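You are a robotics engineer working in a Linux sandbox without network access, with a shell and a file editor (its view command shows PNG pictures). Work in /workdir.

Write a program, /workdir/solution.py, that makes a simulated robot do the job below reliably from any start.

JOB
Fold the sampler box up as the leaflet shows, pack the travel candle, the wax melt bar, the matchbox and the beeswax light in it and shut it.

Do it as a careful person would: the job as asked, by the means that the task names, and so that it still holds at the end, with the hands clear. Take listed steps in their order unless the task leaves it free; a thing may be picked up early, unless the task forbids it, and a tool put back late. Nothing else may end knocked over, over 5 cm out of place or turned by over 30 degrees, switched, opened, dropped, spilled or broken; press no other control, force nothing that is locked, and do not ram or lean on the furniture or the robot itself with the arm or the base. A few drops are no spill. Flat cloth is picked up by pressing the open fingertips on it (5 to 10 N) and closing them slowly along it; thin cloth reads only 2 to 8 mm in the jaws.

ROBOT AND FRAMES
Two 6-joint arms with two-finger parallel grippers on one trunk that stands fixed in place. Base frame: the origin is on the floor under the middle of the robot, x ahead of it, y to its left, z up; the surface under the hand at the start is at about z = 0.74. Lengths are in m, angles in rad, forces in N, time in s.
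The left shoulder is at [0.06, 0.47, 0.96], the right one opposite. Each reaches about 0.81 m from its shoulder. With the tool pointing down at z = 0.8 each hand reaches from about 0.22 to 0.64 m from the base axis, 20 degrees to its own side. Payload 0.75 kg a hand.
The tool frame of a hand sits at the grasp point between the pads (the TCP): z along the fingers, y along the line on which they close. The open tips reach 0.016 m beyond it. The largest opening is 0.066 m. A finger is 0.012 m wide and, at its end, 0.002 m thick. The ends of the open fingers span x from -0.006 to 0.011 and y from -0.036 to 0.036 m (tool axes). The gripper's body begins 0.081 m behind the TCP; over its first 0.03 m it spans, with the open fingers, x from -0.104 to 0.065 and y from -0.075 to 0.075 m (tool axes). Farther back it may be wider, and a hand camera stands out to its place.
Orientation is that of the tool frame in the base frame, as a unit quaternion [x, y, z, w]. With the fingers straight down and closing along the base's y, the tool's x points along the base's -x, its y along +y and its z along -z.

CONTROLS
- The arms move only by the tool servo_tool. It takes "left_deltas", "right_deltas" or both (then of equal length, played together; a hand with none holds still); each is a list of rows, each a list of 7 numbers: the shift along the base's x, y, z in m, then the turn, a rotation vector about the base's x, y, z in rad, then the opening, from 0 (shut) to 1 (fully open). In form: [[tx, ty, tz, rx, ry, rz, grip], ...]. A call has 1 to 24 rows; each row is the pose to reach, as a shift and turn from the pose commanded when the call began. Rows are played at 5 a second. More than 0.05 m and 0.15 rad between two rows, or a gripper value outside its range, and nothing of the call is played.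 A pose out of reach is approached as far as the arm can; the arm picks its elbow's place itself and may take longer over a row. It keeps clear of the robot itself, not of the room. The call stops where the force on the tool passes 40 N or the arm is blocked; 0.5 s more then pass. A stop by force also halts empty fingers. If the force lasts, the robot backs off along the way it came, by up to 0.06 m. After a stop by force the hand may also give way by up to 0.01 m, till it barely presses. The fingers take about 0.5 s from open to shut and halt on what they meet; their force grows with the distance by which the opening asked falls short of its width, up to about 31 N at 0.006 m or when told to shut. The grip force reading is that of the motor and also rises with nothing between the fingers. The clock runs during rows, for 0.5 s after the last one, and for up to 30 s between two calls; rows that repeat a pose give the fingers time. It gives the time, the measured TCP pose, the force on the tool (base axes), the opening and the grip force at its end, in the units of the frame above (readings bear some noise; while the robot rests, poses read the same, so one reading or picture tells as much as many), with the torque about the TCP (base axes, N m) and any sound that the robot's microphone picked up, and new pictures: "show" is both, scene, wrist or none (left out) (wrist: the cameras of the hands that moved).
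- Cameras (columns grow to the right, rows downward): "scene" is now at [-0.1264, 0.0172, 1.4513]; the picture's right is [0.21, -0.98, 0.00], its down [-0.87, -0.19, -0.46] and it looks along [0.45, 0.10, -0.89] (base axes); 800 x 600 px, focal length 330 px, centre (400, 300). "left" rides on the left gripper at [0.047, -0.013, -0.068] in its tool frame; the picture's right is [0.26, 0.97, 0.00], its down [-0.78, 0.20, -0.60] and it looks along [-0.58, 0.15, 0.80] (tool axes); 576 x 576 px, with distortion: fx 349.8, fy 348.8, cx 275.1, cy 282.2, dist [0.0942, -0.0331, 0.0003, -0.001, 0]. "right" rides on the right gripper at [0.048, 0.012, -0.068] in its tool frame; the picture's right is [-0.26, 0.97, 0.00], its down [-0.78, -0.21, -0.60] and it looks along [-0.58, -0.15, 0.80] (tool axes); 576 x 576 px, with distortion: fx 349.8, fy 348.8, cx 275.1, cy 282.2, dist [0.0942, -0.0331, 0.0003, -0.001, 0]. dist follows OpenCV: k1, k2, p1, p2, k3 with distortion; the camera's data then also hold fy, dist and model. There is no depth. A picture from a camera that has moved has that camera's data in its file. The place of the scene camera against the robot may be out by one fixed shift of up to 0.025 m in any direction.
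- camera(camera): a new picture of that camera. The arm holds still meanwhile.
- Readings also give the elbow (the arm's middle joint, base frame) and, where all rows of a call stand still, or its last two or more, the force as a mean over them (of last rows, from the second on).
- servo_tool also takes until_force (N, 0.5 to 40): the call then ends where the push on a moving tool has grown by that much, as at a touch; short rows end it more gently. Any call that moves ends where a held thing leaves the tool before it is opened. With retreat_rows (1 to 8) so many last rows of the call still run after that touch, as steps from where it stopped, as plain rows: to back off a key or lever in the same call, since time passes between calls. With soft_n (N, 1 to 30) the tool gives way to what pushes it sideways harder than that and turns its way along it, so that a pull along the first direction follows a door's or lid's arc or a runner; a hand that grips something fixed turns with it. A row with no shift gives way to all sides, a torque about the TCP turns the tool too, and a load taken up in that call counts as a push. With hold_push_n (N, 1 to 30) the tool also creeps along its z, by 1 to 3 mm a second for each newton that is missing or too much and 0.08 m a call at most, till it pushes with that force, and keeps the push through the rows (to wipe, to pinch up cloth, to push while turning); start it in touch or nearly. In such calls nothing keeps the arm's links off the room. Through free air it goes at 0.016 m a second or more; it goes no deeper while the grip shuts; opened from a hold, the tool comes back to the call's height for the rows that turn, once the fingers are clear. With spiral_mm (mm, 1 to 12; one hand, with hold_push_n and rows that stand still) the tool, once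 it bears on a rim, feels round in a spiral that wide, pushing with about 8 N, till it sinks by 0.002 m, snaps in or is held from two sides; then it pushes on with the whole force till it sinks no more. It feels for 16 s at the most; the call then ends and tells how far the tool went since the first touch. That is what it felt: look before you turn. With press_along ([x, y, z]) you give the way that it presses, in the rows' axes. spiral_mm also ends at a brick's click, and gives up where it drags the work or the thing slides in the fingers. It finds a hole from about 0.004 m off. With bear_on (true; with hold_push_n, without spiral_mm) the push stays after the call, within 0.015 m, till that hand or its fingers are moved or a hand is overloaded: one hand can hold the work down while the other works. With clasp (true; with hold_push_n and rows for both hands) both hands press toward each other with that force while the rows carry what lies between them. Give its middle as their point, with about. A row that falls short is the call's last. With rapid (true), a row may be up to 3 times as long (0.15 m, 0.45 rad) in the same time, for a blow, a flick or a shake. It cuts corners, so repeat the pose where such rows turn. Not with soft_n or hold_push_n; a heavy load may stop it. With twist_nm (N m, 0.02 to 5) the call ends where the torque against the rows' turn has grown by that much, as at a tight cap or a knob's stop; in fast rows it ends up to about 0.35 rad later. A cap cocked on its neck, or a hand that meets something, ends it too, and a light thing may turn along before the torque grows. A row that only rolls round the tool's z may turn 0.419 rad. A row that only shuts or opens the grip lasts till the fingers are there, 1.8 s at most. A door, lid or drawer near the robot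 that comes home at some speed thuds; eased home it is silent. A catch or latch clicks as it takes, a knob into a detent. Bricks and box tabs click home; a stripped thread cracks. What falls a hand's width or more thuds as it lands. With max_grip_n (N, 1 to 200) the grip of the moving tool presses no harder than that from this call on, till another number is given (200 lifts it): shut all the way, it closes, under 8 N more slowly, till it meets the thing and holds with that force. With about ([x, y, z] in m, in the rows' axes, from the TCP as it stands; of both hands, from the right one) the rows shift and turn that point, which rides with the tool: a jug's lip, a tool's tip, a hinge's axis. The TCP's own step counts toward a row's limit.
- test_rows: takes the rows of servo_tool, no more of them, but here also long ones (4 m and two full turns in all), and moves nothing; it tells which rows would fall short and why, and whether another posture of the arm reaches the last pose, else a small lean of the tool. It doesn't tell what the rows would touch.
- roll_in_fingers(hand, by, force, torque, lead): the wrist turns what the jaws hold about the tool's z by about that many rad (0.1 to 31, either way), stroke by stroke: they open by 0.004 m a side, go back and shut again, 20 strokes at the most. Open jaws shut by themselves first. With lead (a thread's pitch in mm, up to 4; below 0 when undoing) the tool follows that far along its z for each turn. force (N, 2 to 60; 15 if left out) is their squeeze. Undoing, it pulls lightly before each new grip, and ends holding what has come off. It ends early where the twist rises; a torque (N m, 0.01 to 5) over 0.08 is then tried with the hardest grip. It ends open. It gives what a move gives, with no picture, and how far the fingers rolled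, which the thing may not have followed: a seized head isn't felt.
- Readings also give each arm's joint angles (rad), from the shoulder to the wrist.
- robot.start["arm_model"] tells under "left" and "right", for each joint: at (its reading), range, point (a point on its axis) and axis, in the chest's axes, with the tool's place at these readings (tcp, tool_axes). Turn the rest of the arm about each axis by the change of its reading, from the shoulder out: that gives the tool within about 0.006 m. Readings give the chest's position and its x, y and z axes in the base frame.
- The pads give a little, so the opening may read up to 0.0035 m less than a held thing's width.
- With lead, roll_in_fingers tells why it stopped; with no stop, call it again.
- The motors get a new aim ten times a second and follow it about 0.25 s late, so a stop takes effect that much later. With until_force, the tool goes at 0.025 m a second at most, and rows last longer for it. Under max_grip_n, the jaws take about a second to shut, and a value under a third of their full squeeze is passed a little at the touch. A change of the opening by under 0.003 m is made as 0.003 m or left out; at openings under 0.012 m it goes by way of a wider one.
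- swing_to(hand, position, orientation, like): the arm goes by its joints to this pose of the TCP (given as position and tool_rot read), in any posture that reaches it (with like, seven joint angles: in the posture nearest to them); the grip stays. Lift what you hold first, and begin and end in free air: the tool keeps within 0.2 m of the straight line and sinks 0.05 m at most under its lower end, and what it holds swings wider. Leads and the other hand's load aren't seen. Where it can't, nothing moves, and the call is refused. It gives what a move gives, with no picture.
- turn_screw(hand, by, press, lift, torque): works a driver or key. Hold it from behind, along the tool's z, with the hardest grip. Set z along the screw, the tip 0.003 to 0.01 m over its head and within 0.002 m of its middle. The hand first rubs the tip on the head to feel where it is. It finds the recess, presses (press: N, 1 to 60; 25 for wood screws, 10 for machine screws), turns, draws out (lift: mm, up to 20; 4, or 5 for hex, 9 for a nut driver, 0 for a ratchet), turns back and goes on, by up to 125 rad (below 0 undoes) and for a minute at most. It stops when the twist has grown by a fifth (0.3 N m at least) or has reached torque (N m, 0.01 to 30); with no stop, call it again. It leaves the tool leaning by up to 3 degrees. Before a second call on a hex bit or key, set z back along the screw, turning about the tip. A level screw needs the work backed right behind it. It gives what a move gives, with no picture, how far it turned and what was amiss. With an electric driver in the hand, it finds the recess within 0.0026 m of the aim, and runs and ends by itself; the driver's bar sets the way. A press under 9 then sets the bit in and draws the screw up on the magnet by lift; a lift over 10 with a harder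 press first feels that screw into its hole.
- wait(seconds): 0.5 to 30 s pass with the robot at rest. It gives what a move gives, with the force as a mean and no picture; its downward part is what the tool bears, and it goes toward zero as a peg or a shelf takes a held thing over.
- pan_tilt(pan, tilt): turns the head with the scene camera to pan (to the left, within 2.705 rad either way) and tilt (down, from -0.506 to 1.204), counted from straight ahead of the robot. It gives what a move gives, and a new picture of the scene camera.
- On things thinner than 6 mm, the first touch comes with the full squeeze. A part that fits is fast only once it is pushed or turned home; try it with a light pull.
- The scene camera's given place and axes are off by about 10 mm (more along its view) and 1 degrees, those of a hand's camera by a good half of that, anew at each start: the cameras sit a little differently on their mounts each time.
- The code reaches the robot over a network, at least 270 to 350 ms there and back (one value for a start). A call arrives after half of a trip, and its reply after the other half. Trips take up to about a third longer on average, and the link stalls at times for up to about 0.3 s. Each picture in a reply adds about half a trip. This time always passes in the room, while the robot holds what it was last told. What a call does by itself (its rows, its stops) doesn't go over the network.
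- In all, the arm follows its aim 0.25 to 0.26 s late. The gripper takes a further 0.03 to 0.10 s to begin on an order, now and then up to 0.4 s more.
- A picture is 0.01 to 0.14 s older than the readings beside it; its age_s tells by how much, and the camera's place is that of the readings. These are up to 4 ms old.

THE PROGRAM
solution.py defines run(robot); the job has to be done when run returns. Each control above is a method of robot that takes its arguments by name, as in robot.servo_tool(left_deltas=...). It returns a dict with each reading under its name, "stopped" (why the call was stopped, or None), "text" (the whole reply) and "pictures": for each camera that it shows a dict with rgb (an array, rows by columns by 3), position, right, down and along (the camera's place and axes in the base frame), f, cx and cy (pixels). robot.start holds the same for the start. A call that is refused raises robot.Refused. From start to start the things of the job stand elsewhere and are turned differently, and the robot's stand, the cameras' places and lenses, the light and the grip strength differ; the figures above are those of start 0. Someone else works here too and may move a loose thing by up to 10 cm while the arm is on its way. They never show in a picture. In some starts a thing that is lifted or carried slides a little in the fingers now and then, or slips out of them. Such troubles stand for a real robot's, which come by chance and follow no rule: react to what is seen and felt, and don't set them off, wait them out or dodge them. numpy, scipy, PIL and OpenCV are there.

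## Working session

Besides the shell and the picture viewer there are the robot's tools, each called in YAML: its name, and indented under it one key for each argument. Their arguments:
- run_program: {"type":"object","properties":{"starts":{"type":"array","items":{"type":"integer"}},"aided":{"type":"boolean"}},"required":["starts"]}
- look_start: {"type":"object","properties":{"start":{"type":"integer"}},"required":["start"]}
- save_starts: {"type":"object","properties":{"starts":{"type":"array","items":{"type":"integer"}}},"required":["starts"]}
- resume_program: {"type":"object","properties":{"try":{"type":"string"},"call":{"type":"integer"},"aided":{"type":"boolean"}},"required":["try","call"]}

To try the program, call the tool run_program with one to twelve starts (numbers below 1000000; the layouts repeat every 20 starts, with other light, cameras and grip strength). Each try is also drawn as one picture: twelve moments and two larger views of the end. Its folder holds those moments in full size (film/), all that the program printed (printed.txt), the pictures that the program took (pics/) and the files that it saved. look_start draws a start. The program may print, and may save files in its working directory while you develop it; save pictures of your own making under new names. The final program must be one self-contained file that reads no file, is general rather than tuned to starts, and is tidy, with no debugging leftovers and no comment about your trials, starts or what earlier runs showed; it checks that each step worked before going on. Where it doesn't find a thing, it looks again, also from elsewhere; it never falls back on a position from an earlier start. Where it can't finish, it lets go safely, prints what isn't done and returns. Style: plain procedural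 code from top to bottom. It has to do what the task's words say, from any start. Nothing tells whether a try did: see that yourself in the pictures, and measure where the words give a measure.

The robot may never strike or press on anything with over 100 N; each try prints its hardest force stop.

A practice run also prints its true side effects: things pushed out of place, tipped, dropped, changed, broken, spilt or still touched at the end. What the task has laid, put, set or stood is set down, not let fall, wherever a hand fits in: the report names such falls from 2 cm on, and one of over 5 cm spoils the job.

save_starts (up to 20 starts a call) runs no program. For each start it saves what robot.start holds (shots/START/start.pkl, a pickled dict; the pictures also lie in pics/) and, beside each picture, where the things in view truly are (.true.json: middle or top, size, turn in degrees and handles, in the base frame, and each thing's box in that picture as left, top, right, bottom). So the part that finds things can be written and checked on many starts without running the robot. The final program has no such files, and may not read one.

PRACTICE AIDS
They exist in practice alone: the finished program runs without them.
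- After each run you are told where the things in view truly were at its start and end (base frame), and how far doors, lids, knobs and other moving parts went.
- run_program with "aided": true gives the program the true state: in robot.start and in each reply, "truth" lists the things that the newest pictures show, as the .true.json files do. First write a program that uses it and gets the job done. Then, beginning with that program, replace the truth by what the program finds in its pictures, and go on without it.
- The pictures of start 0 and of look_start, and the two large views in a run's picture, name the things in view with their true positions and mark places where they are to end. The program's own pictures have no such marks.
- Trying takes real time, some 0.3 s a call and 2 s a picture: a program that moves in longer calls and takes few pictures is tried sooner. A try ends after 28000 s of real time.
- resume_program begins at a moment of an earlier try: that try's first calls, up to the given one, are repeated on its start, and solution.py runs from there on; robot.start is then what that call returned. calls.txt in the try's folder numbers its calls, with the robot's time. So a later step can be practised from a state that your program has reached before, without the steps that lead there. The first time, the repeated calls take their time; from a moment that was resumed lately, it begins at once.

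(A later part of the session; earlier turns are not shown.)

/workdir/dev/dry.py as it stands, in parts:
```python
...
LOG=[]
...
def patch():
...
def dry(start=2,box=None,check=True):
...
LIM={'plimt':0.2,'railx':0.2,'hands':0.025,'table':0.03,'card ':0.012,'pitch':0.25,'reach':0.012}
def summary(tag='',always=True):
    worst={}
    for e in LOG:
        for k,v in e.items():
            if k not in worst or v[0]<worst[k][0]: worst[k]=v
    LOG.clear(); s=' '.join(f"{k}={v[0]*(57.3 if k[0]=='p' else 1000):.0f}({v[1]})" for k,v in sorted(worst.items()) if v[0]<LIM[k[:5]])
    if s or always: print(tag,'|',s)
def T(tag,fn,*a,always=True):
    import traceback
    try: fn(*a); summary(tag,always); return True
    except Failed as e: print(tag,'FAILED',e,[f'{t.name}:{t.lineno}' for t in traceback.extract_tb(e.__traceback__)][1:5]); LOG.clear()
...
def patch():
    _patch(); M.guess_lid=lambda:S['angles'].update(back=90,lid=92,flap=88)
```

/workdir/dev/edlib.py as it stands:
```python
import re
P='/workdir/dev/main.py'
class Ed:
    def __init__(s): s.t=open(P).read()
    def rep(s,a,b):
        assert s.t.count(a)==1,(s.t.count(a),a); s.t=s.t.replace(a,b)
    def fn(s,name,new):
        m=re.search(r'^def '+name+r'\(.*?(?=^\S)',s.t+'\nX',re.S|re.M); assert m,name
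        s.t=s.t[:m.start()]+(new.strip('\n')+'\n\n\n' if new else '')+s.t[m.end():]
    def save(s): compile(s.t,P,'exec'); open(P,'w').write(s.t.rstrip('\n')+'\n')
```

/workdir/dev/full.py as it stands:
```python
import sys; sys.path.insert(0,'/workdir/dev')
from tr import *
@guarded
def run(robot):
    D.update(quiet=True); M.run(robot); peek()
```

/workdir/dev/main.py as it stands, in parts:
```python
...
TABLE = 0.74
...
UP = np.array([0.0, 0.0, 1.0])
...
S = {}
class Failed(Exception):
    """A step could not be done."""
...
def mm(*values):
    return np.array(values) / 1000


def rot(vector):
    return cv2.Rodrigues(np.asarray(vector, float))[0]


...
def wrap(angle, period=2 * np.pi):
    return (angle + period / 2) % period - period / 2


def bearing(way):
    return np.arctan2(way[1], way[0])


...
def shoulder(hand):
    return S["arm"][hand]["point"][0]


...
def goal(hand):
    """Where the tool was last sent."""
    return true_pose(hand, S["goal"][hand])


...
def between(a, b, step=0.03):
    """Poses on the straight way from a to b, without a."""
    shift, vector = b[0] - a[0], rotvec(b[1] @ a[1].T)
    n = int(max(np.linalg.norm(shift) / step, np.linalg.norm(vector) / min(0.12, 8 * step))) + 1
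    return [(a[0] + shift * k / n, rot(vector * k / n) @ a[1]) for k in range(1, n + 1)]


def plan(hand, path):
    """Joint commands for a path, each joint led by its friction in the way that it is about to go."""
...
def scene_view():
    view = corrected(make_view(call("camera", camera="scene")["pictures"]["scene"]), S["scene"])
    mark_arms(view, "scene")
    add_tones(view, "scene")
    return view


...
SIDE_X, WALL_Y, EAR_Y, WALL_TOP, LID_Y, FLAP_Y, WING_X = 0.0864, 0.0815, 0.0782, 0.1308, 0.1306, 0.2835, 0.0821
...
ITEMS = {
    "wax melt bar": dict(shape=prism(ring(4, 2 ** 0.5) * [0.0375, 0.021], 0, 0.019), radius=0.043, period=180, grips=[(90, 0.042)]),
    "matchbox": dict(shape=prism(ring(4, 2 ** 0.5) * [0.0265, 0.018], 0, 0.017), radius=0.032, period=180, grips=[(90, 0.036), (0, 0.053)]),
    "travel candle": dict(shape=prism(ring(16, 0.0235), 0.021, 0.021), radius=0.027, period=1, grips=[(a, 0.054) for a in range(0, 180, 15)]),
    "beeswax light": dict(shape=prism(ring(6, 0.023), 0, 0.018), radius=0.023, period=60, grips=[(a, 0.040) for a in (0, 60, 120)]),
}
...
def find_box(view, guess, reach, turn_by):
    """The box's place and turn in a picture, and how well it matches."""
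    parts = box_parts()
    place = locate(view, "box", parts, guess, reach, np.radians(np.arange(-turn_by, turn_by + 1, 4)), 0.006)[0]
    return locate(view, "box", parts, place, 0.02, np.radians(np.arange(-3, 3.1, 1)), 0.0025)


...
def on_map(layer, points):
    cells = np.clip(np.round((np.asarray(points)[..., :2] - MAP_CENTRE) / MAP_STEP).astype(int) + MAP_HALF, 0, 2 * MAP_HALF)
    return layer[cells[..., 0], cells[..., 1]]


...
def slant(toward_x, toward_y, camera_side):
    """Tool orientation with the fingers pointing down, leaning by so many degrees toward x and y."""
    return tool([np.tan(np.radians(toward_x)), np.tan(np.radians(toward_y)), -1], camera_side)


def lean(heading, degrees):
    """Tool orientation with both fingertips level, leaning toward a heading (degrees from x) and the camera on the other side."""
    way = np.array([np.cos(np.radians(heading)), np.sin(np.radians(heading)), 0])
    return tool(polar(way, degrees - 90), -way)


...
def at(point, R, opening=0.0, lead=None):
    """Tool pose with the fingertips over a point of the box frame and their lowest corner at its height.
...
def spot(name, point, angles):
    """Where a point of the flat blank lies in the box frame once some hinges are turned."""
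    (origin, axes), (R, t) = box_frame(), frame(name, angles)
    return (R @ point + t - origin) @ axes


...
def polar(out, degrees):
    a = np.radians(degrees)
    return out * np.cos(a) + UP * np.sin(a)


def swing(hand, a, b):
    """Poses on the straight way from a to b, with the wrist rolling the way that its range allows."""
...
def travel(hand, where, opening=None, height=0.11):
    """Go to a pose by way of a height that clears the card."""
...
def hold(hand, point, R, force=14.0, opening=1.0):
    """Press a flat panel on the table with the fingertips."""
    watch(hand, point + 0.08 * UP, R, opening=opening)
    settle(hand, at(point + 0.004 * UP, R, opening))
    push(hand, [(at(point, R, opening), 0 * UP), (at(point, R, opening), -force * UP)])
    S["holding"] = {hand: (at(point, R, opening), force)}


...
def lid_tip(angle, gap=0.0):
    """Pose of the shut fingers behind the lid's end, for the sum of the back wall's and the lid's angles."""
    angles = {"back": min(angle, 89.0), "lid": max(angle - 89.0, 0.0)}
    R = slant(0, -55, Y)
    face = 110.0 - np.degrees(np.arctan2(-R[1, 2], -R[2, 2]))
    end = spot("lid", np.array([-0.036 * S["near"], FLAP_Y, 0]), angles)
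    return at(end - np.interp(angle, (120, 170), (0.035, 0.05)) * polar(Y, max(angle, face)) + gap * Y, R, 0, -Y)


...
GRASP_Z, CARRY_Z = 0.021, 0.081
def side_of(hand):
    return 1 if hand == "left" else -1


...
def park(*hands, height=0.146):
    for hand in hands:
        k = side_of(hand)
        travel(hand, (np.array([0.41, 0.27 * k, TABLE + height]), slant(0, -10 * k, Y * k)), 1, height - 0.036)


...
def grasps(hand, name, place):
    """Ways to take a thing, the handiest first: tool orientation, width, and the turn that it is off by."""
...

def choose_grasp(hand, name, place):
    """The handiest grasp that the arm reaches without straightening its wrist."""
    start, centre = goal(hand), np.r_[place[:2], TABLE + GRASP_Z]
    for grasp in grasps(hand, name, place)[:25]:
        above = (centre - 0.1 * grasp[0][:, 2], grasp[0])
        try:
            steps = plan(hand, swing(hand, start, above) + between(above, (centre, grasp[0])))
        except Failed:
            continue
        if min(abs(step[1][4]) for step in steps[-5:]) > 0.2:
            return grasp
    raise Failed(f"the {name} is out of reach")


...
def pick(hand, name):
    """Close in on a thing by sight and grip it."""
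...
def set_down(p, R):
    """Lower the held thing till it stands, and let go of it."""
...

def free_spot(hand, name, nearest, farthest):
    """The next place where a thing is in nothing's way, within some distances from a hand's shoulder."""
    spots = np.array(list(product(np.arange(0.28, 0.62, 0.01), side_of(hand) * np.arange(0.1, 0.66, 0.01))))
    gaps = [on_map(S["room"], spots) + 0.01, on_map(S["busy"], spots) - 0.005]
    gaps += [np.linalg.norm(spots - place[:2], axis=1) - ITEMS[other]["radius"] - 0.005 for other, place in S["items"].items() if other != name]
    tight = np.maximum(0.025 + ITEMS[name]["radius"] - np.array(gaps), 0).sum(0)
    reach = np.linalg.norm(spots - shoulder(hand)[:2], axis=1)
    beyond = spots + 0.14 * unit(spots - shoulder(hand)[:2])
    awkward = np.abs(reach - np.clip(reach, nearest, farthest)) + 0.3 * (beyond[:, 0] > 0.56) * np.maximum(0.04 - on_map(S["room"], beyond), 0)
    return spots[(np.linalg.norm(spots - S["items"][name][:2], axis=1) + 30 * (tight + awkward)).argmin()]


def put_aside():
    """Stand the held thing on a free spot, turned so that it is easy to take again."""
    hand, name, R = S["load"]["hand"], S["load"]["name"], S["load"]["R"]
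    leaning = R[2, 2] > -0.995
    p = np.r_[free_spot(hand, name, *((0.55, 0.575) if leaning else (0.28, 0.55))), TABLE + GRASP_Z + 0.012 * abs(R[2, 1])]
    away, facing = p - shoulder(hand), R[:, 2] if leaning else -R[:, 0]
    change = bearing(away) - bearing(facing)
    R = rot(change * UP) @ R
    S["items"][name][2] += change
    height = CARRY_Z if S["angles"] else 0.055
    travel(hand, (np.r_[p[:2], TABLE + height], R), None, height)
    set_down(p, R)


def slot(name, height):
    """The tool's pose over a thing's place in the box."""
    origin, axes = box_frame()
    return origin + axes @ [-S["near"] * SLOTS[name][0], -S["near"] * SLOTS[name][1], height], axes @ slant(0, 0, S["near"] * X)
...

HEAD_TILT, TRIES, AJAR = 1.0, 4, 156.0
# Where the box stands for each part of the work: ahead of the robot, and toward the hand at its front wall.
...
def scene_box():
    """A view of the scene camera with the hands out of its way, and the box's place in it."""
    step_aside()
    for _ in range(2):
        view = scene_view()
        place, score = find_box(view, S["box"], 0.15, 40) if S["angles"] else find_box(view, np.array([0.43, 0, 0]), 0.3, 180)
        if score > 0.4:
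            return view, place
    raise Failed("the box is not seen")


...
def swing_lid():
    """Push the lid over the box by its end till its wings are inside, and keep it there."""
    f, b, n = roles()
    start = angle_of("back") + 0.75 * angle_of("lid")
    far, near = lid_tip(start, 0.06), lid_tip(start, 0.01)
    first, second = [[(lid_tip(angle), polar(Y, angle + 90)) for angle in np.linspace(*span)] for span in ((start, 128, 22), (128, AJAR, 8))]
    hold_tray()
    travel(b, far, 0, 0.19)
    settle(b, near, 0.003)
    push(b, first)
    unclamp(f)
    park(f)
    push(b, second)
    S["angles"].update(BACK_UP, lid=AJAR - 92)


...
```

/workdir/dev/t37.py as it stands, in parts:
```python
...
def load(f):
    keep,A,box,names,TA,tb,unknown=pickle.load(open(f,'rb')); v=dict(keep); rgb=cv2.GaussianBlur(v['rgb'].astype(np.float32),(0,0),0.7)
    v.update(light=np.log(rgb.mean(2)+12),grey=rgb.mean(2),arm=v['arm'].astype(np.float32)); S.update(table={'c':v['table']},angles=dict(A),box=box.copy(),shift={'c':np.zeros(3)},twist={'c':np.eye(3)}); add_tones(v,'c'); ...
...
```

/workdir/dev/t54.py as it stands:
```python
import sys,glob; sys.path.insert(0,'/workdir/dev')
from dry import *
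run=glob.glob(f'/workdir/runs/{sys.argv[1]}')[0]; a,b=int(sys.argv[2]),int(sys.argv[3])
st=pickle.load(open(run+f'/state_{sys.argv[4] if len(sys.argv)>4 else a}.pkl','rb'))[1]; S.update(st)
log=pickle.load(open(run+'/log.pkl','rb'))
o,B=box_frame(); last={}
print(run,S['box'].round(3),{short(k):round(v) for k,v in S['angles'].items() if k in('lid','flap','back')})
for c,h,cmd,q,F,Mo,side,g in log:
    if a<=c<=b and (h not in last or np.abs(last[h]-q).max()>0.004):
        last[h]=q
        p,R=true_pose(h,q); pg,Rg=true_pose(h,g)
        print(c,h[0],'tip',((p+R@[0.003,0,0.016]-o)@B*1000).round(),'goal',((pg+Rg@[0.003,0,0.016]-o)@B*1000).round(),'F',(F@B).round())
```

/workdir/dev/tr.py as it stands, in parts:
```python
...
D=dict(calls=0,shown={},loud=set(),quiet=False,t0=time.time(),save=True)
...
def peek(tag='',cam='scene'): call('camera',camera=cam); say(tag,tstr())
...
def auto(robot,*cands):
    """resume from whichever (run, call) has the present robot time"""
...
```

```bash
cd /workdir/dev; cat dry.py | head -60; sed -n '/^def inverse(/,/^def joints/p;/^def solve(/,/^def pushing/p' main.py; cat > t60.py <<'E'
import sys,glob; sys.path.insert(0,'/workdir/dev')
from dry import *
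for run in ('118_start39','118_start37'):
    st=pickle.load(open(f'/workdir/runs/{run}/state_z.pkl','rb'))[1]; S.update(st)
    L=S['load']; print(L, S['items'], S['goal'][L['hand']].round(2), S['arm'][L['hand']]['range'].round(2).tolist(), S['arm'][L['hand']]['point'].round(3), goal(L['hand'])[0])
E
python t60.py
```

```text
"""dev only: clearances and dry runs of main.py"""
import main as M, pickle, json, sys
from main import *
from scipy.spatial import cKDTree
def _hull(A,B,n=14):
    A,B=np.array(A,float),np.array(B,float); out=[]
    for k in np.linspace(0,1,n):
        Q=A+(B-A)*k
        for a,b in zip(Q,np.roll(Q,-1,0)): out+=list(np.linspace(a,b,max(2,int(np.linalg.norm(b-a)/6)+1)))
    return np.array(out)
def _box(x0,x1,y0,y1,z0,z1):
    g=[np.linspace(a,b,int(abs(b-a)/7)+2) for a,b in((x0,x1),(y0,y1),(z0,z1))]
    P=np.stack(np.meshgrid(*g,indexing='ij'),-1); m=np.ones(P.shape[:3],bool); m[1:-1,1:-1,1:-1]=False; return P[m]
_rect=lambda x0,x1,y0,y1,z:[(x0,y0,z),(x1,y0,z),(x1,y1,z),(x0,y1,z)]
FINGER=np.vstack([_hull(_rect(-2,7.9,0,2.1,16),_rect(-29,28,4,24,-56),19),_hull(_rect(-29,28,4,24,-56),_rect(-22,22,3,23,-81),5)])
BODY={'rail':_box(-26,26,-76,76,-108,-81),'plate':_box(-44,-26,-30,30,-110,-92),'motor':_box(-48,14,-20,20,-146,-108),
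 'cam':np.vstack([_box(40,65,-24,24,-102,-76),_box(26,45,-18,18,-100,-90)]),
 'd405':np.vstack([_hull([(-72,-22,-122),(-72,22,-122),(-88,22,-148),(-88,-22,-148)],[(-112,-22,-100),(-112,22,-100),(-130,22,-128),(-130,-22,-128)],8),_box(-75,-48,-20,20,-146,-122)]),
 'wrist':_box(-28,28,-28,28,-200,-146)}
def cloud(hand,q,grip):
    p,R=true_pose(hand,q); pts=forward(hand,q)[2]; w=grip*OPENING*500
    parts={'finger':np.vstack([(FINGER+[0,w,0])*[1,s,1] for s in(1,-1)]),**BODY}
    out={k:p+v/1000@R.T for k,v in parts.items()}
    a=unit(pts[2]-pts[4]); u=unit(np.cross(a,UP)); v=np.cross(a,u)
    out['forearm']=np.array([pts[4]+a*t+0.033*(u*np.cos(k)+v*np.sin(k)) for t in np.arange(0,0.2,0.015) for k in np.arange(0,6.28,0.5)])
    return out
def panel_dist(P,angles):
    R,t=fold(angles); best=(9,None)
    for i,n in enumerate(NAMES):
        L=(P-t[i])@R[i]; o=cv2.convexHull(PANELS[n]['outline'].astype(np.float32))[:,0]; sd=unit(np.roll(o,-1,0)-o)
        d=-(sd[:,0]*(L[:,1:2]-o[:,1])-sd[:,1]*(L[:,:1]-o[:,0])).min(1); z=np.abs(L[:,2]-CARD/2)-CARD/2
        dist=np.where((d>0)|(z>0),np.hypot(np.maximum(d,0),np.maximum(z,0)),np.maximum(d,z)).min()
        if dist<best[0]: best=(dist,n)
    return best
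def gaps(qs,grips,angles):
    C={h:cloud(h,qs[h],grips[h]) for h in HANDS}; out={}
    lab={h:np.array([k for k,v in C[h].items() for _ in v]) for h in HANDS}; A,B=[np.vstack(list(C[h].values())) for h in HANDS]
    d,i=cKDTree(B).query(A,distance_upper_bound=0.06); k=d.argmin()
    out['hands']=(min(d[k],0.06),f"{lab['left'][k]}/{lab['right'][min(i[k],len(B)-1)]}")
    for h in HANDS:
        body=np.vstack([v for k,v in C[h].items() if k!='finger']); l=lab[h][len(C[h]['finger']):]; k=body[:,2].argmin()
        out['table '+h[0]]=(body[k,2]-TABLE,l[k]); low=body[body[:,2]<TABLE+0.26]
        if len(low): out['card '+h[0]]=panel_dist(low[::2],angles)
    return out

class Rb: pass
LOG=[]
def note(e):
    f=sys._getframe(2); names=[]
    while f and len(names)<6:
        if f.f_code.co_filename.endswith('main.py'): names.append((f.f_code.co_name,f.f_lineno))
        f=f.f_back
    w=names[0][0] if names else ''; names=[n for n in names if n[0] not in('travel','push','settle','shut_fingers')]; w+=f':{names[0][1]}' if names else ''
    LOG.append({k:(v[0],f'{v[1]} {w}'.strip()) for k,v in e.items()})
def fake_drive(paths,touch=False,**o):
    rows=schedule(paths); S['ncalls']+=(len(rows)+23)//24; S['nrows']+=len(rows)
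    for k,row in enumerate(rows):
        for h,st in row.items():
            S['command'][h],S['goal'][h],S['side'][h],S['grip'][h]=st
            q=S['goal'][h]; pts=forward(h,q)[2]; p,R=forward(h,q)[:2]
def inverse(hand, q, p, R):
    """Joint angles near q for a tool pose, and how far they fall short."""
    low, high = S["arm"][hand]["range"].T
    for _ in range(40):
        p1, R1, points, axes = forward(hand, q)
        error = np.r_[p - p1, 0.2 * cv2.Rodrigues(R @ R1.T)[0].ravel()]
        if np.linalg.norm(error) < 5e-5:
            break
        jac = np.vstack([np.cross(axes, p1 - points).T, 0.2 * axes.T])
        step = jac.T @ np.linalg.solve(jac @ jac.T + 1e-5 * np.eye(6), error)
        q = np.clip(q + step * min(1.0, 0.25 / (np.abs(step).max() + 1e-12)), low, high)
    return q, np.linalg.norm(error)


def joint_lead(hand, q, side):
    """How far each joint's command has to lead it against friction and sag."""
    p, _, points, axes = forward(hand, q)
    lever = 0.4 * (points[1] + points[2]) + 0.35 * (points[2] + points[4]) + 0.45 * (points[4] + p) - 2.4 * points[1]
    load = 9.81 * axes[1] @ np.cross(UP, lever)
    lead = side * np.array([0.003, 0.0085 + 0.0016 * abs(load), 0.009, 0.0032, 0.0055, 0.0033])
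    lead[1] -= 0.0034 * load
    return lead


def joints(hand):
def solve(hand, q, p, R):
    q, short = inverse(hand, q + S["offset"][hand], p - S["shift"][hand], S["twist"][hand].T @ R)
    return q - S["offset"][hand], short


def pushing(hand, where, force, torque=np.zeros(3)):
{'hand': 'right', 'name': 'matchbox', 'R': array([[-0.61556823,  0.77714596, -0.13084307],
       [ 0.76016346,  0.62932039,  0.16157773],
       [ 0.20791169,  0.        , -0.9781476 ]]), 'width': 0.036} {'wax melt bar': array([ 0.337     , -0.4218    ,  3.31870954]), 'matchbox': array([  0.554     ,  -0.2922    , -14.00924585]), 'travel candle': array([ 0.278 , -0.3366,  0.    ]), 'beeswax light': array([0.5156   , 0.3144   , 0.9424778])} [0.3  0.92 1.13 0.18 1.18 1.07] [[-3.01, 3.01], [-1.78, 1.18], [0.07, 3.07], [-3.01, 3.01], [-1.79, 2.16], [-3.01, 3.01]] [[ 0.06  -0.47   0.912]
 [ 0.06  -0.47   0.96 ]
 [ 0.156 -0.384  1.237]
 [ 0.303 -0.25   1.219]
 [ 0.377 -0.183  1.21 ]
 [ 0.376 -0.184  1.105]] [ 0.55424421 -0.28909119  0.7596417 ]
{'hand': 'right', 'name': 'wax melt bar', 'R': array([[ 0.6545085 ,  0.74314483,  0.13912008],
       [ 0.72690533, -0.66913061,  0.1545085 ],
       [ 0.20791169,  0.        , -0.9781476 ]]), 'width': 0.042} {'wax melt bar': array([ 0.6374   , -0.3372   , -2.8652181]), 'matchbox': array([ 0.3632    , -0.4302    ,  2.72271363]), 'travel candle': array([ 0.5412    , -0.3564    , -0.03617219]), 'beeswax light': array([0.31      , 0.3318    , 1.00872769])} [0.18 1.01 0.95 0.16 1.05 2.37] [[-3.01, 3.01], [-1.78, 1.18], [0.07, 3.07], [-3.01, 3.01], [-1.79, 2.16], [-3.01, 3.01]] [[ 0.06  -0.47   0.912]
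 [ 0.06  -0.47   0.96 ]
 [ 0.078 -0.459  1.265]
 [ 0.248 -0.357  1.241]
 [ 0.333 -0.305  1.229]
 [ 0.332 -0.306  1.124]] [ 0.64100946 -0.33392334  0.7621229 ]
```

```bash
cd /workdir/dev; cat > e2.py <<'E'
from edlib import *
e=Ed()
e.fn('choose_grasp','''def within_reach(hand, p, R):
    """Whether a hand gets to a pose along its fingers without straightening its wrist."""
    above = (p - 0.1 * R[:, 2], R)
    try:
        steps = plan(hand, swing(hand, goal(hand), above) + between(above, (p, R)))
    except Failed:
        return False
    return min(abs(step[1][4]) for step in steps[-5:]) > 0.2


def choose_grasp(hand, name, place):
    for grasp in grasps(hand, name, place)[:25]:
        if within_reach(hand, np.r_[place[:2], TABLE + GRASP_Z], grasp[0]):
            return grasp
    raise Failed(f"the {name} is out of reach")
''')
e.rep('''def free_spot(hand, name, nearest, farthest):
    """The next place where a thing is in nothing's way, within some distances from a hand's shoulder."""''','''def free_spots(hand, name):
    """Places where a thing is in nothing's way and can be taken again, the nearest first."""''')
e.rep('np.clip(reach, nearest, farthest)','np.clip(reach, 0.28, 0.55)')
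e.rep('return spots[(np.linalg.norm(spots - S["items"][name][:2], axis=1) + 30 * (tight + awkward)).argmin()]','return spots[np.argsort(np.linalg.norm(spots - S["items"][name][:2], axis=1) + 30 * (tight + awkward))]')
e.fn('put_aside','''def put_aside():
    """Stand the held thing on a free spot, turned so that it is easy to take again."""
    hand, name, R = S["load"]["hand"], S["load"]["name"], S["load"]["R"]
    off = wrap(bearing(-R[:, 0]) - bearing(goal(hand)[0] - shoulder(hand)))
    for place in free_spots(hand, name)[:300]:
        p = np.r_[place, TABLE + GRASP_Z + 0.012 * abs(R[2, 1])]
        change = bearing(p - shoulder(hand)) + np.clip(off, -2.6, 2.6) * (abs(off) > 1.6) - bearing(-R[:, 0])
        if within_reach(hand, p, rot(change * UP) @ R):
            break
    else:
        raise Failed(f"there is no room for the {name}")
    S["items"][name][2] += change
    R = S["load"]["R"] = rot(change * UP) @ R
    height = CARRY_Z if S["angles"] else 0.055
    travel(hand, (np.r_[place, TABLE + height], R), None, height)
    set_down(p, R)
''')
e.save()
E
python e2.py; sed -n '60,200p' dry.py; cat t30.py
```

```text
            q=S['goal'][h]; pts=forward(h,q)[2]; p,R=forward(h,q)[:2]
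            lo,hi=S['arm'][h]['range'].T; g=np.minimum(q-lo,hi-q)
            note({'plimt '+h[0]:(g.min(),f'j{g.argmin()}'),'pitch '+h[0]:(abs(q[4]),''),'reach '+h[0]:(0.608-np.linalg.norm(pts[4]-pts[1]),''),'railx '+h[0]:(min((p+R@[0,y,-0.095])[0] for y in(-0.076,0.076)),'')})
        if S['check'] and (k%3==0 or k==len(rows)-1): note({a:(v[0],f'{v[1]} {k}/{len(rows)}') for a,v in gaps(S['goal'],S['grip'],S['angles']).items()})
def after(name,fn):
    old=getattr(M,name)
    def w(*a,**k): r=old(*a,**k); fn(*a,**k); return r
    setattr(M,name,w)
def patch():
    M.drive=fake_drive; M.joints=lambda h:S['goal'][h] if h in S['goal'] else np.array(S['reply'][h+'_joint angles'])[JOINTS]
    M.look=lambda *a,**k:True; M.pose=goal; M.call=lambda *a,**k:None; M.spy=lambda *a:0.0; M.holds=lambda *a:True
    after('pry',lambda h,name,edge,R,end,*a:S['angles'].update({k:min(0.45*v,M.angle_of(k)+18) if v>30 else 0.4*v for k,v in end.items()}))
    after('sweep',lambda h,name,edge,R,end,*a:S['angles'].update({name:0.6*end}))
    after('swing_ear',lambda h,name,end:S['angles'].update({name:88}))
    after('raise_front',lambda h:S['angles'].update(front=52,top=50,inner=24))
    after('roll',lambda *h:S.update(clicks=2) or S['angles'].update(front=90,top=90,inner=90))
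    after('withdraw',lambda h,way:S['angles'].update(back=89,lid=84,flap=92) if abs(way[1]+0.04)<1e-6 else None)
    after('lift_lid',lambda h,*a:S['angles'].update(back=22,lid=10))
def dry(start=2,box=None,check=True):
    r=Rb(); r.start=pickle.load(open(f'/workdir/shots/{start}/start.pkl','rb')); begin(r); t={}
    for cam in ('scene','left','right'): t.update({x['name']:x for x in json.load(open(f'/workdir/shots/{start}/pics/000_{cam}.true.json'))['things']})
    T=lambda n:np.r_[t[n]['centre'][:2],np.radians(t[n]['yaw'])]
    S.update(box=T('sampler box') if box is None else np.r_[box[:2],np.radians(box[2])],check=check,ncalls=0,nrows=0,items={n:T(n) for n in ITEMS if n in t},things=t); LOG.clear()
    S['near']=1 if np.cos(S['box'][2])<0 else -1
    S['room']=np.ones((341,341)); change=way_to(station(SIDES_AT))
    S["busy"] = M.clearance(footprint(box_parts(), [S["box"] + share * change for share in shares(change)] + [station(FRONT_AT)]))
    step_aside(); LOG.clear()
    return roles()
LIM={'plimt':0.2,'railx':0.2,'hands':0.025,'table':0.03,'card ':0.012,'pitch':0.25,'reach':0.012}
def summary(tag='',always=True):
    worst={}
    for e in LOG:
        for k,v in e.items():
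            if k not in worst or v[0]<worst[k][0]: worst[k]=v
    LOG.clear(); s=' '.join(f"{k}={v[0]*(57.3 if k[0]=='p' else 1000):.0f}({v[1]})" for k,v in sorted(worst.items()) if v[0]<LIM[k[:5]])
    if s or always: print(tag,'|',s)
def T(tag,fn,*a,always=True):
    import traceback
    try: fn(*a); summary(tag,always); return True
    except Failed as e: print(tag,'FAILED',e,[f'{t.name}:{t.lineno}' for t in traceback.extract_tb(e.__traceback__)][1:5]); LOG.clear()
def detail(*names):
    for name in names:
        def mk(name,old):
            def w(*a,**k):
                summary('   ..',False); r=old(*a,**k); summary(f'   {name} {a[0][0]} {a[1] if len(a)>1 and isinstance(a[1],(str,tuple)) and isinstance(a[1][0],str) else ""}',False); return r
            return w
        setattr(M,name,mk(name,getattr(M,name)))
def short(n): return n if isinstance(n,str) else n[0].replace('front ','f').replace('back ','b')+('+' if n[1]>0 else '-')
def synth(hand,where=None):
    for h in HANDS: S['reply'][h+'_width']=S['grip'][h]*OPENING
    p,R=goal(hand); gp,gR=S['given'][hand]
    v=make_view(S['robot'].start['pictures'][hand]); v.update(p=p+R@gp,R=R@gR,tcp=p); mark_arms(v,hand); return v
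def quality(v,angles,names,target=None):
    e=visible_edges(v,angles); prior=np.r_[0.01,0.01,0.04,0.01,0.01,0.004,[10.0]*len(names)]
    def f(x):
        R,t=fold({**angles,**{n:angles.get(n,0)+d for n,d in zip(names,x[6:])}})
        return (project(corrected(v,x),np.einsum('nij,nj->ni',R[e['panel']],e['flat'])+t[e['panel']])*e['normal']).sum(1)
    x=np.zeros(len(prior)); J=np.stack([(f(x+d)-f(x))/0.01 for d in np.diag(prior)*0.01],1); w=np.where(e['crease'],0.2,1)/4.0**2
    sd=np.sqrt(np.diag(np.linalg.inv(J.T@(J*w[:,None])+np.eye(len(x)))))*prior
    cut=[(np.isin(e['panel'],family([n]))&~e['crease']).sum() for n in names]
    return (~e['crease']).sum(),e['crease'].sum(),sd,cut
def qlook(hand,unknown=None,first=False):
    names=list(unknown or {}); c,k,sd,cut=quality(synth(hand),S['angles'],names)
    f=sys._getframe(1)
    while f.f_code.co_name in('watch','hold','w'): f=f.f_back
    s=f"{f.f_code.co_name}:{f.f_lineno} {hand[0]} cut={c} crease={k} yaw={sd[2]*57.3:.1f} xyz={(sd[3:6]*1000).round(1)} "+' '.join(f"{short(n)}@{M.angle_of(n):.0f}:{a:.1f}[{m}]" for n,a,m in zip(names,sd[6:],cut))
    if s!=S.get('lastq'): print(s)
    S['lastq']=s; return True
_patch=patch
def patch():
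    _patch(); M.guess_lid=lambda:S['angles'].update(back=90,lid=92,flap=88)
import sys; sys.path.insert(0,'/workdir/dev')
from dry import *
patch(); LIM.update(railx=0.17,table=0.018,hands=0.0); LIM["card "]=-9
for start in map(int,sys.argv[1:]):
    dry(start,check=False); print('start',start,S['box'].round(2))
    for name,fn,*a in M.STEPS[1:]:
        if a and a[0] in ITEMS and a[0] not in S['items']: continue
        T(name,fn,*a,always=False)
    print(S['ncalls'],S['nrows'])
```

```bash
cd /workdir/dev; cat > t60.py <<'E'
import sys,glob,time; sys.path.insert(0,'/workdir/dev')
from dry import *
patch(); LIM.update(railx=0.17,table=0.018,hands=0.0); LIM["card "]=-9
rng=np.random.default_rng(1)
for run in ('118_start39','118_start37'):
    st=pickle.load(open(f'/workdir/runs/{run}/state_z.pkl','rb'))[1]; dry(2,check=False); S.update(st); S['room']=S['room'].astype(float); S['busy']=S['busy'].astype(float)
    T('aside',put_aside); print(run,{k:v.round(2) for k,v in S['items'].items()})
    base={k:v.copy() for k,v in S['items'].items()}; bad=0; cnt={}
    for k in range(40):
        name=list(ITEMS)[k%4]; S['items']={a:b.copy() for a,b in base.items()}; hand='left' if name=='beeswax light' else 'right'
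        while 1:
            p=np.r_[rng.uniform(0.25,0.66),side_of(hand)*rng.uniform(0.25,0.52),rng.uniform(-3,3)]
            if on_map(S['room'],p)>0.02 and all(np.linalg.norm(p[:2]-q[:2])>0.07 for a,q in base.items() if a!=name): break
        S['items'][name]=p.copy(); S['load']=None; park(hand); LOG.clear(); t0=time.time()
        try:
            for n in range(3):
                pick(hand,name); R=S['load']['R']
                if n and R[2,2]<-0.995 and S['load']['width']==ITEMS[name]['grips'][0][1]: break
                put_aside()
            else: print('not upright',name,p.round(2),S['items'][name].round(2),R.round(2).tolist())
            cnt[n]=cnt.get(n,0)+1
        except Failed as e: print('fail',name,p.round(2),n,e)
        summary(f'{name} {p.round(2)} {time.time()-t0:.0f}s',False)
    print(cnt)
E
time python t60.py
```

```text
aside | plimt r=8(j1 set_down:1399)
118_start39 {'wax melt bar': array([ 0.34, -0.42,  3.32]), 'matchbox': array([  0.57,  -0.34, -12.87]), 'travel candle': array([ 0.28, -0.34,  0.  ]), 'beeswax light': array([0.52, 0.31, 0.94])}
not upright wax melt bar [ 0.64 -0.45  0.25] [ 0.61 -0.45  0.04] [[-0.91, -0.04, 0.41], [-0.03, 1.0, 0.01], [-0.41, 0.0, -0.91]]
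wax melt bar [ 0.64 -0.45  0.25] 0s | plimt r=4(j1 pick:1377)
matchbox [ 0.6  -0.49 -0.17] 0s | plimt r=3(j5 travel:1433)
matchbox [ 0.59 -0.27  1.95] 0s | plimt r=10(j1 pick:1377)
not upright wax melt bar [ 0.66 -0.32 -1.46] [ 0.6  -0.45 -3.1 ] [[-0.91, -0.04, 0.41], [-0.03, 1.0, 0.02], [-0.41, 0.0, -0.91]]
wax melt bar [ 0.66 -0.32 -1.46] 0s | plimt r=4(j1 pick:1377)
travel candle [ 0.65 -0.46  1.75] 0s | plimt r=3(j1 pick:1377)
beeswax light [0.6  0.28 1.4 ] 0s | plimt l=9(j1 pick:1377)
{1: 38, 2: 2}
aside | plimt r=10(j1 travel:1433)
118_start37 {'wax melt bar': array([ 0.58, -0.47, -3.1 ]), 'matchbox': array([ 0.36, -0.43,  2.72]), 'travel candle': array([ 0.54, -0.36, -0.04]), 'beeswax light': array([0.31, 0.33, 1.01])}
matchbox [ 0.62 -0.25 -1.18] 1s | pitch r=11(set_down:1399) plimt r=1(j1 pick:1377)
travel candle [ 0.66 -0.32  2.09] 0s | plimt r=1(j1 pick:1377)
wax melt bar [ 0.64 -0.47  1.03] 0s | plimt r=5(j1 pick:1377)
travel candle [ 0.61 -0.34 -2.87] 0s | plimt r=8(j1 pick:1377)
beeswax light [ 0.59  0.27 -2.44] 0s | plimt l=10(j1 pick:1377)
wax melt bar [ 0.64 -0.45 -0.97] 0s | plimt r=9(j1 pick:1377)
travel candle [ 0.61 -0.36 -2.51] 0s | plimt r=11(j1 pick:1377)
beeswax light [ 0.63  0.42 -2.3 ] 0s | plimt l=9(j1 pick:1377)
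matchbox [ 0.65 -0.37  2.02] 0s | plimt r=6(j1 pick:1377)
wax melt bar [ 0.64 -0.43  0.51] 0s | plimt r=5(j1 pick:1377)
{1: 40}
real	0m19.118s
user	0m18.996s
sys	0m0.089s
```

```bash
cd /workdir/dev; cat > e3.py <<'E'
from edlib import *
e=Ed()
e.rep('''    awkward = np.abs(reach - np.clip(reach, 0.28, 0.55)) + 0.3 * (beyond[:, 0] > 0.56) * np.maximum(0.04 - on_map(S["room"], beyond), 0)
''','''    awkward = np.abs(reach - np.clip(reach, 0.28, 0.55)) + 0.3 * (beyond[:, 0] > 0.56) * np.maximum(0.04 - on_map(S["room"], beyond), 0)
    awkward += 0.4 * np.maximum(spots[:, 0] - 0.57, 0)
''')
e.save()
E
python e3.py; python t60.py | grep -v plimt; cat t55.py | head -30; cd ..; cat > solution.py <<'E'
import sys; sys.path.insert(0,'/workdir/dev')
from tr import *
def lid_tip(angle, gap=0.0):
    angles = {"back": min(angle, 89.0), "lid": max(angle - 89.0, 0.0)}
    R = slant(0, -55, Y)
    face = 110.0 - np.degrees(np.arctan2(-R[1, 2], -R[2, 2]))
    end = spot("lid", np.array([-0.036 * S["near"], FLAP_Y, 0]), angles)
    return at(end - 0.062 * polar(Y, max(angle, face)) + gap * Y, R, 0, -Y)
M.lid_tip=lid_tip
@guarded
def run(robot):
    run,c,f,b,n=auto(robot,('112_start13',551),('118_start38',563))
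    D.update(print=True,loud={'swing_lid'},chunk=3,camera='scene')
    swing_lid()
E
```

```text
118_start39 {'wax melt bar': array([ 0.34, -0.42,  3.32]), 'matchbox': array([  0.57,  -0.34, -12.87]), 'travel candle': array([ 0.28, -0.34,  0.  ]), 'beeswax light': array([0.52, 0.31, 0.94])}
{1: 40}
118_start37 {'wax melt bar': array([ 0.56, -0.46, -3.08]), 'matchbox': array([ 0.36, -0.43,  2.72]), 'travel candle': array([ 0.54, -0.36, -0.04]), 'beeswax light': array([0.31, 0.33, 1.01])}
{1: 40}
import sys; sys.path.insert(0,'/workdir/dev')
from dry import *
patch(); detail('travel','push','settle','clamp','unclamp'); LIM.update(railx=0.17,table=0.03,hands=0.05); LIM['card ']=0.004; LIM['pitch']=0.3
M.pushing=lambda h,w,*a:true_pose(h,solve(h,S['goal'][h],*w[:2])[0])+w[2:]
for st in (2,):
    print('start',st)
    f,b,n=dry(st); S["box"]=station(PACKING_AT); S['locked']=True
    S['angles'].update(LOCKED); S['angles'].update({('back ear',1):88,('back ear',-1):88,('wing',1):90,('wing',-1):90,'flap':58,'back':50,'lid':50})
    park(f,b); LOG.clear()
    T('shut',M.shut_lid)
```

```bash
cd /workdir/dev; cat > e4.py <<'E'
from edlib import *
e=Ed()
e.rep('return at(end - np.interp(angle, (120, 170), (0.035, 0.05)) * polar(Y, max(angle, face)) + gap * Y, R, 0, -Y)','return at(end - 0.062 * polar(Y, max(angle, face)) + gap * Y, R, 0, -Y)')
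e.rep('''"""Pose of the shut fingers behind the lid's end, for the sum''','''"""Pose of the shut fingers behind the lid, for the sum''')
e.rep("Push the lid over the box by its end till","Push the lid over the box till")
e.rep('''    for _ in range(2):
        view = scene_view()
        place, score = find_box(view, S["box"], 0.15, 40) if S["angles"] else find_box(view, np.array([0.43, 0, 0]), 0.3, 180)
''','''    for near in (bool(S["angles"]), False):
        view = scene_view()
        place, score = find_box(view, S["box"], 0.15, 40) if near else find_box(view, np.array([0.43, 0, 0]), 0.3, 180)
''')
e.save()
E
python e4.py; sed -i "s/'back':50,'lid':50/'back':17,'lid':15/" t55.py; python t55.py; cd ..; for s in 20 29 32 36; do grep -n -B3 -A2 "STOP.*force" runs/118_start$s/trace.txt | cut -c1-190; echo; done; sed -n '/^def raise_sides/,/^def see_front/p' dev/main.py
```

```text
start 2
   travel l  | hands=41(rail/d405 3/4 travel:1789)
   settle l  | hands=37(rail/d405 1/2 settle:1790)
   push l  | hands=37(rail/d405 0/6 push:1792)
   push l  | hands=45(rail/d405 4/5 push:996)
   push r  | hands=45(rail/d405 0/4 push:996)
shut | 
24-#109 look l 0.99 r=(0 -0 0) d=(-3 3 1) side-=8/8 T: box=(409 84 0 -180) 
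25-#119 look l 0.95 r=(0 -0 -0) d=(1 -0 1) side-=36/37  
26-#133 look r 1.00 r=(-0 0 -0) d=(0 1 1) side+=0/0  
27:#140 STOP stopped in row 6 (left hand): the force on the tool passed its limit a
28-#140 raise sides: the move was stopped: stopped in row 6 (left hand): the force on the tool passed its limit at 40 N (the readings are from after the stop); the commanded pose is now the 
29-#144 find_box 0.96 (416 87 -176) T: box=(413 86 0 -176)

24-#98 look l 0.99 r=(0 0 0) d=(-4 5 1) side-=5/6 T: box=(411 80 0 179) 
25-#106 look l 0.93 r=(0 -0 -0) d=(1 -0 2) side-=34/35  
26-#120 look r 0.99 r=(-0 -0 0) d=(1 -1 2) side+=1/0  
27:#125 STOP stopped in row 9 (left hand): the force on the tool passed its limit a
28-#125 raise sides: the move was stopped: stopped in row 9 (left hand): the force on the tool passed its limit at 40 N (the readings are from after the stop); the commanded pose is now the 
29-#129 find_box 0.90 (436 84 180) T: box=(434 82 1 -179)

24-#99 look r 0.99 r=(0 0 0) d=(1 -1 2) side+=12/12  
25-#108 look r 0.96 r=(-0 0 0) d=(2 0 1) side+=35/36  
26-#122 look l 0.99 r=(-0 0 0) d=(-1 2 -0) side-=0/0  
27:#128 STOP stopped in row 6 (right hand): the force on the tool passed its limit 
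28-#128 raise sides: the move was stopped: stopped in row 6 (right hand): the force on the tool passed its limit at 40 N (the readings are from after the stop); the commanded pose is now the
29-#132 find_box 0.96 (426 -87 -5) T: box=(426 -87 1 -5)

24-#96 look l 0.99 r=(0 -0 0) d=(-7 6 1) side-=8/8 T: box=(412 77 0 179) 
25-#103 look l 0.97 r=(0 -0 -0) d=(1 0 2) side-=37/37  
26-#117 look r 1.00 r=(-0 0 0) d=(1 -2 -1) side+=0/0  
27:#124 STOP stopped in row 9 (left hand): the force on the tool passed its limit a
28-#124 raise sides: the move was stopped: stopped in row 9 (left hand): the force on the tool passed its limit at 40 N (the readings are from after the stop); the commanded pose is now the 
29-#128 find_box 0.95 (423 82 182) T: box=(415 79 0 -178)

def raise_sides():
    f, b, n = roles()
    near, near_edge, near_R = ("side", n), mm(136 * n, 25, 0), slant(-8 * n, -18, Y)
    far, far_edge, far_R = ("side", -n), mm(-136 * n, -15, 0), slant(8 * n, 25, -Y)
    near_view, far_view = (mm(105 * n, 100, 80), near_R), (mm(-105 * n, -90, 80), far_R)
    bring(SIDES_AT)
    if angle_of(far) < 28:
        park(f)
        hold(b, mm(30 * n, 35, 2.8), lean(90 + 10 * n, -28), 13)
        crease(f, far, far_edge, far_R, far_view)
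        park(f)
        let_go()
    if angle_of(near) < 78:
        park(b)
        hold(f, mm(-45 * n, -12, 2.8), lean(270, -33), 12)
        crease(b, near, near_edge, near_R, near_view)
        bend(b, near, near_edge, near_R, near_view, 82, 143, 14, ("back ear", n))
        S["angles"]["front ear", n] = angle_of(("back ear", n))
        park(b)
        let_go()
    park(f)
    hold(b, mm(30 * n, 35, 2.8), lean(90 + 10 * n, -28), 10)
    crease(f, far, far_edge, far_R, far_view)
    bend(f, far, far_edge, slant(0, 25, -Y), far_view, 82, 143, 11, ("front ear", -n))
    S["angles"]["back ear", -n] = angle_of(("front ear", -n))
    park(f)
    let_go()
    park(b)


def fold_ears(end):
    f, b, n = roles()
    hand, holder, way = (f, b, -1) if end == "front" else (b, f, 1)
    ears = [(end + " ear", s) for s in (n, -n)]
    view = mm(0, 135 * way, 115), slant(0, 0, way * Y)
    bring(SIDES_AT if end == "front" else FRONT_AT)
    park(hand)
    hold(holder, mm(0, 190 if end == "front" else -160, 2.8), lean(90 * way, 20), 10)
    watch(hand, *view, unknown={ear: (-50, 110) for ear in ears})
    for ear in ears:
        for angle in (152, 158, 162):
            if angle_of(ear) < 79:
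                swing_ear(hand, ear, angle)
                watch(hand, *view, unknown={ear: (0, 110)})
        if angle_of(ear) < 74:
            raise Failed(f"the {end} ears do not stay in")
    park(hand)
    let_go()
    park(holder)


def see_front():
```

```bash
cd /workdir/dev; for a in "20 128 141 133" "29 114 126 120" "32 116 129 122" "36 111 125 117"; do set -- $a; python t54.py 118_start$1 $2 $3 $4 | cut -c1-110; done; sed -n '26,34p' ../runs/118_start21/trace.txt | cut -c1-150; grep -h "^#[0-9]* F " ../runs/118_*/trace.txt | awk '{print $3,$8}' | sort | uniq -c
```

```text
/workdir/runs/118_start20 [ 0.41   0.085 -3.125] {}
128 l tip [-45. -10.   8.] goal [-46. -13.  10.] F [-7.  5. -4.]
128 r tip [  7. 356. 131.] goal [  6. 354. 130.] F [-2. -2. -2.]
129 l tip [-44. -13.   8.] goal [-46. -13.  10.] F [-5.  4. -5.]
130 l tip [-47. -13.  10.] goal [-46. -13.  10.] F [-7.  3. -4.]
131 l tip [-45. -13.   6.] goal [-35. -26. -18.] F [-7.  6. 19.]
132 r tip [105. 103.  79.] goal [105.  99.  83.] F [2. 5. 2.]
134 r tip [110.  19.  30.] goal [111.  20.  26.] F [-1. -4.  3.]
135 l tip [-45. -13.   6.] goal [-35. -26. -18.] F [-6.  7. 18.]
135 r tip [108.  19.  11.] goal [111.  20.  10.] F [5. 6. 2.]
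137 r tip [111.  21.   8.] goal [111.  20.  10.] F [-5. -9. -4.]
138 r tip [112.  21.   9.] goal [111.  20.  10.] F [-0.  1. -4.]
139 l tip [-44. -14.   7.] goal [-17. -20. -23.] F [-16.   6.  21.]
139 r tip [102.  21.   8.] goal [68. 42. -1.] F [17. -1.  2.]
140 l tip [-44. -16.   7.] goal [-31. -24. -19.] F [-0. -0.  0.]
140 r tip [97. 24. 15.] goal [72. 25. 38.] F [-2. -4.  0.]
141 l tip [-44. -17.  63.] goal [-44. -16.  67.] F [ 2.  0. -4.]
/workdir/runs/118_start29 [0.41  0.082 3.13 ] {}
114 l tip [-47. -11.  10.] goal [-46. -12.  10.] F [ 6. -3.  2.]
114 r tip [ -1. 353. 131.] goal [ -2. 352. 130.] F [-4. -2. -2.]
115 l tip [-46. -12.   8.] goal [-46. -12.  10.] F [-3.  2.  2.]
116 l tip [-45. -12.  12.] goal [-46. -12.  10.] F [-4.  4. -4.]
117 l tip [-47. -12.  11.] goal [-46. -12.  10.] F [ 3. -3.  3.]
118 l tip [-44. -12.   5.] goal [-34. -25. -19.] F [-3.  5. 20.]
119 r tip [104. 102.  83.] goal [104. 101.  84.] F [-0. -1.  3.]
121 l tip [-44. -13.   5.] goal [-34. -25. -19.] F [-3.  5. 19.]
121 r tip [110.  19.  25.] goal [111.  20.  26.] F [-0.  0.  1.]
122 r tip [110.  20.  11.] goal [111.  20.  10.] F [-2. -3.  3.]
123 r tip [111.  20.  10.] goal [111.  20.  10.] F [1. 2. 1.]
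124 l tip [-44. -14.   5.] goal [-16. -19. -24.] F [-15.   4.  23.]
124 r tip [100.  30.   1.] goal [67. 42. -2.] F [20.  6. -2.]
125 l tip [-44. -15.   6.] goal [-30. -24. -20.] F [-2. -1.  4.]
125 r tip [88. 30. 19.] goal [72. 25. 37.] F [-3. -8. -2.]
126 l tip [-43. -16.  62.] goal [-44. -15.  66.] F [ 0. -0. -3.]
126 r tip [88. 30. 18.] goal [88. 30. 19.] F [-3. -6. -3.]
/workdir/runs/118_start32 [ 0.406 -0.084 -0.029] {}
116 l tip [ -8. 358. 128.] goal [ -7. 357. 128.] F [ 4. -1. -2.]
116 r tip [45. -9. 12.] goal [ 44. -10.  10.] F [-2. -1.  4.]
117 r tip [42. -9.  7.] goal [ 44. -10.  10.] F [-5. -3.  2.]
118 r tip [ 43. -10.   8.] goal [ 44. -10.  10.] F [ 0.  0. -3.]
119 r tip [46. -9.  9.] goal [ 44. -10.  10.] F [ 7.  3. -4.]
121 l tip [-106.  105.   78.] goal [-106.  102.   82.] F [-0.  2.  2.]
121 r tip [ 45. -11.   6.] goal [ 33. -23. -18.] F [ 4.  6. 19.]
123 l tip [-110.   19.   28.] goal [-111.   20.   26.] F [0. 1. 1.]
123 r tip [ 45. -11.   6.] goal [ 33. -23. -18.] F [ 4.  6. 19.]
124 l tip [-110.   19.   10.] goal [-111.   20.   10.] F [ 1. -1.  2.]
124 r tip [ 45. -11.   6.] goal [ 33. -23. -18.] F [ 2.  6. 20.]
125 l tip [-110.   19.   11.] goal [-111.   20.   10.] F [ 4. -8. -3.]
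126 l tip [-111.   21.   10.] goal [-111.   20.   10.] F [ 3. -8. -4.]
127 l tip [-104.   22.    8.] goal [-68.  42.  -1.] F [-20.   3.   2.]
127 r tip [ 43. -12.   7.] goal [ 15. -16. -23.] F [17.  6. 20.]
128 l tip [-97.  26.  10.] goal [-72.  25.  38.] F [ 2. -5. -2.]
128 r tip [ 45. -14.   8.] goal [ 29. -21. -19.] F [-1. -0.  1.]
129 l tip [-99.  27.  70.] goal [-97.  26.  70.] F [-0.  1. -3.]
/workdir/runs/118_start36 [0.418 0.082 3.132] {}
111 l tip [-47. -12.  12.] goal [-45. -11.  10.] F [ 5. -2.  2.]
111 r tip [  7. 355. 130.] goal [  6. 353. 130.] F [-4. -2. -0.]
112 l tip [-46. -10.   9.] goal [-45. -11.  10.] F [-1.  0.  2.]
113 l tip [-44. -11.   9.] goal [-45. -11.  10.] F [-5.  4. -4.]
114 l tip [-45. -11.   9.] goal [-45. -11.  10.] F [ 5. -2.  3.]
115 l tip [-46. -12.   7.] goal [-34. -24. -19.] F [-4.  7. 22.]
116 l tip [-46. -12.   7.] goal [-34. -24. -19.] F [-2.  6. 21.]
116 r tip [103. 103.  79.] goal [104. 102.  81.] F [-0.  1.  2.]
118 r tip [111.  19.  27.] goal [111.  20.  26.] F [-0. -2.  2.]
119 r tip [110.  21.   8.] goal [111.  20.  10.] F [-1. -2.  2.]
120 r tip [111.  20.  12.] goal [111.  20.  10.] F [-1. -2. -3.]
121 r tip [112.  19.  11.] goal [111.  20.  10.] F [3. 6. 2.]
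122 r tip [109.  20.  10.] goal [111.  20.  10.] F [1. 1. 1.]
123 l tip [-46. -13.   7.] goal [-16. -17. -24.] F [-10.   0.  25.]
123 r tip [102.  24.   7.] goal [67. 42. -2.] F [21.  2. -1.]
124 l tip [-48. -14.   8.] goal [-30. -23. -20.] F [ 1. -1.  3.]
124 r tip [92. 31. 18.] goal [72. 25. 37.] F [-4. -8. -2.]
125 l tip [-46. -15.  65.] goal [-48. -14.  68.] F [ 0. -0. -5.]
125 r tip [92. 31. 17.] goal [92. 31. 18.] F [-4. -7. -3.]
#82 find_box 0.95 (442 -92 11) 
#129 look r 0.99 r=(-0 -0 0) d=(2 -1 0) side+=1/0 T: box=(404 -89 0 1) 
#139 look r 0.99 r=(0 0 0) d=(-4 -4 0) side+=5/5 T: box=(409 -84 0 1) 
#148 look r 0.98 r=(-0 0 0) d=(0 -0 1) side+=35/36  
#162 look l 1.00 r=(-0 0 -0) d=(1 1 -1) side-=1/0  
#172 look l 0.91 r=(-0 -0 3) d=(-9 -6 1) side-=6/6 T: box=(413 -85 0 -2) 
#173 look l 0.91 r=(0 -0 0) d=(-0 -0 -0) side-=6/6  
#183 look l 0.99 r=(-0 0 0) d=(-2 1 1) side-=36/37  
#193 look l 0.81 r=(-0 0 0) d=(0 -0 -0) side-=84/84 bear-=-11/-11  
      3 l pry:1029
      1 l pry:1036
      2 r pry:1029
```

```bash
cd /workdir/dev; cat > e5.py <<'E'
from edlib import *
e=Ed()
e.rep('hold(f, mm(-45 * n, -12, 2.8), lean(270, -33), 12)','hold(f, mm(-45 * n, -12, 2.8), lean(270, -33), 10.5)')
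e.rep('HEAD_TILT, TRIES, AJAR = 1.0, 4, 156.0','HEAD_TILT, TRIES, AJAR = 1.0, 5, 156.0')
e.save()
E
python e5.py; cp main.py main_v9.py; timeout 500 python t30.py 2 14 | cut -c1-200; cat > ../solution.py <<'E'
import sys; sys.path.insert(0,'/workdir/dev')
from tr import *
@guarded
def run(robot):
    D.update(quiet=True,loud={'swing_lid'},camera='scene')
    M.run(robot)
    peek()
E
cp ../solution.py full.py; df -h /workdir | tail -1
```

```text
start 2 [ 0.41  0.   -3.04]
raising the sides | plimt l=8(j1 push:1029)
folding in the front ears | plimt l=0(j5 push:1071)
folding in the back ears | plimt r=0(j5 push:1071)
rolling the front wall | plimt l=4(j1 push:1133)
folding the lid's wings and flap | plimt l=10(j1 push:1036) plimt r=10(j1 push:1029)
packing the wax melt bar | plimt r=9(j1 set_down:1399)
packing the matchbox FAILED there is no room for the matchbox ['pack:1705', 'put_aside:1430']
packing the travel candle | plimt r=5(j1 travel:1263)
packing the beeswax light | plimt l=6(j1 set_down:1399)
shutting the lid | plimt r=3(j4 push:1229)
371 2964
start 14 [ 0.43 -0.01 -0.3 ]
raising the sides | plimt r=8(j1 push:1029)
folding in the front ears | plimt r=0(j5 push:1071)
folding in the back ears | plimt l=0(j5 push:1071)
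rolling the front wall | plimt r=4(j1 push:1133)
folding the lid's wings and flap | plimt l=10(j1 push:1029) plimt r=10(j1 push:1036)
packing the wax melt bar | plimt r=8(j1 set_down:1399)
packing the matchbox | plimt r=5(j1 set_down:1399)
packing the travel candle | plimt r=10(j1 travel:966)
packing the beeswax light | plimt l=7(j1 set_down:1399)
shutting the lid | plimt l=3(j4 push:1229)
365 2890
/dev/vda        252G   10G   72G  13% /
```

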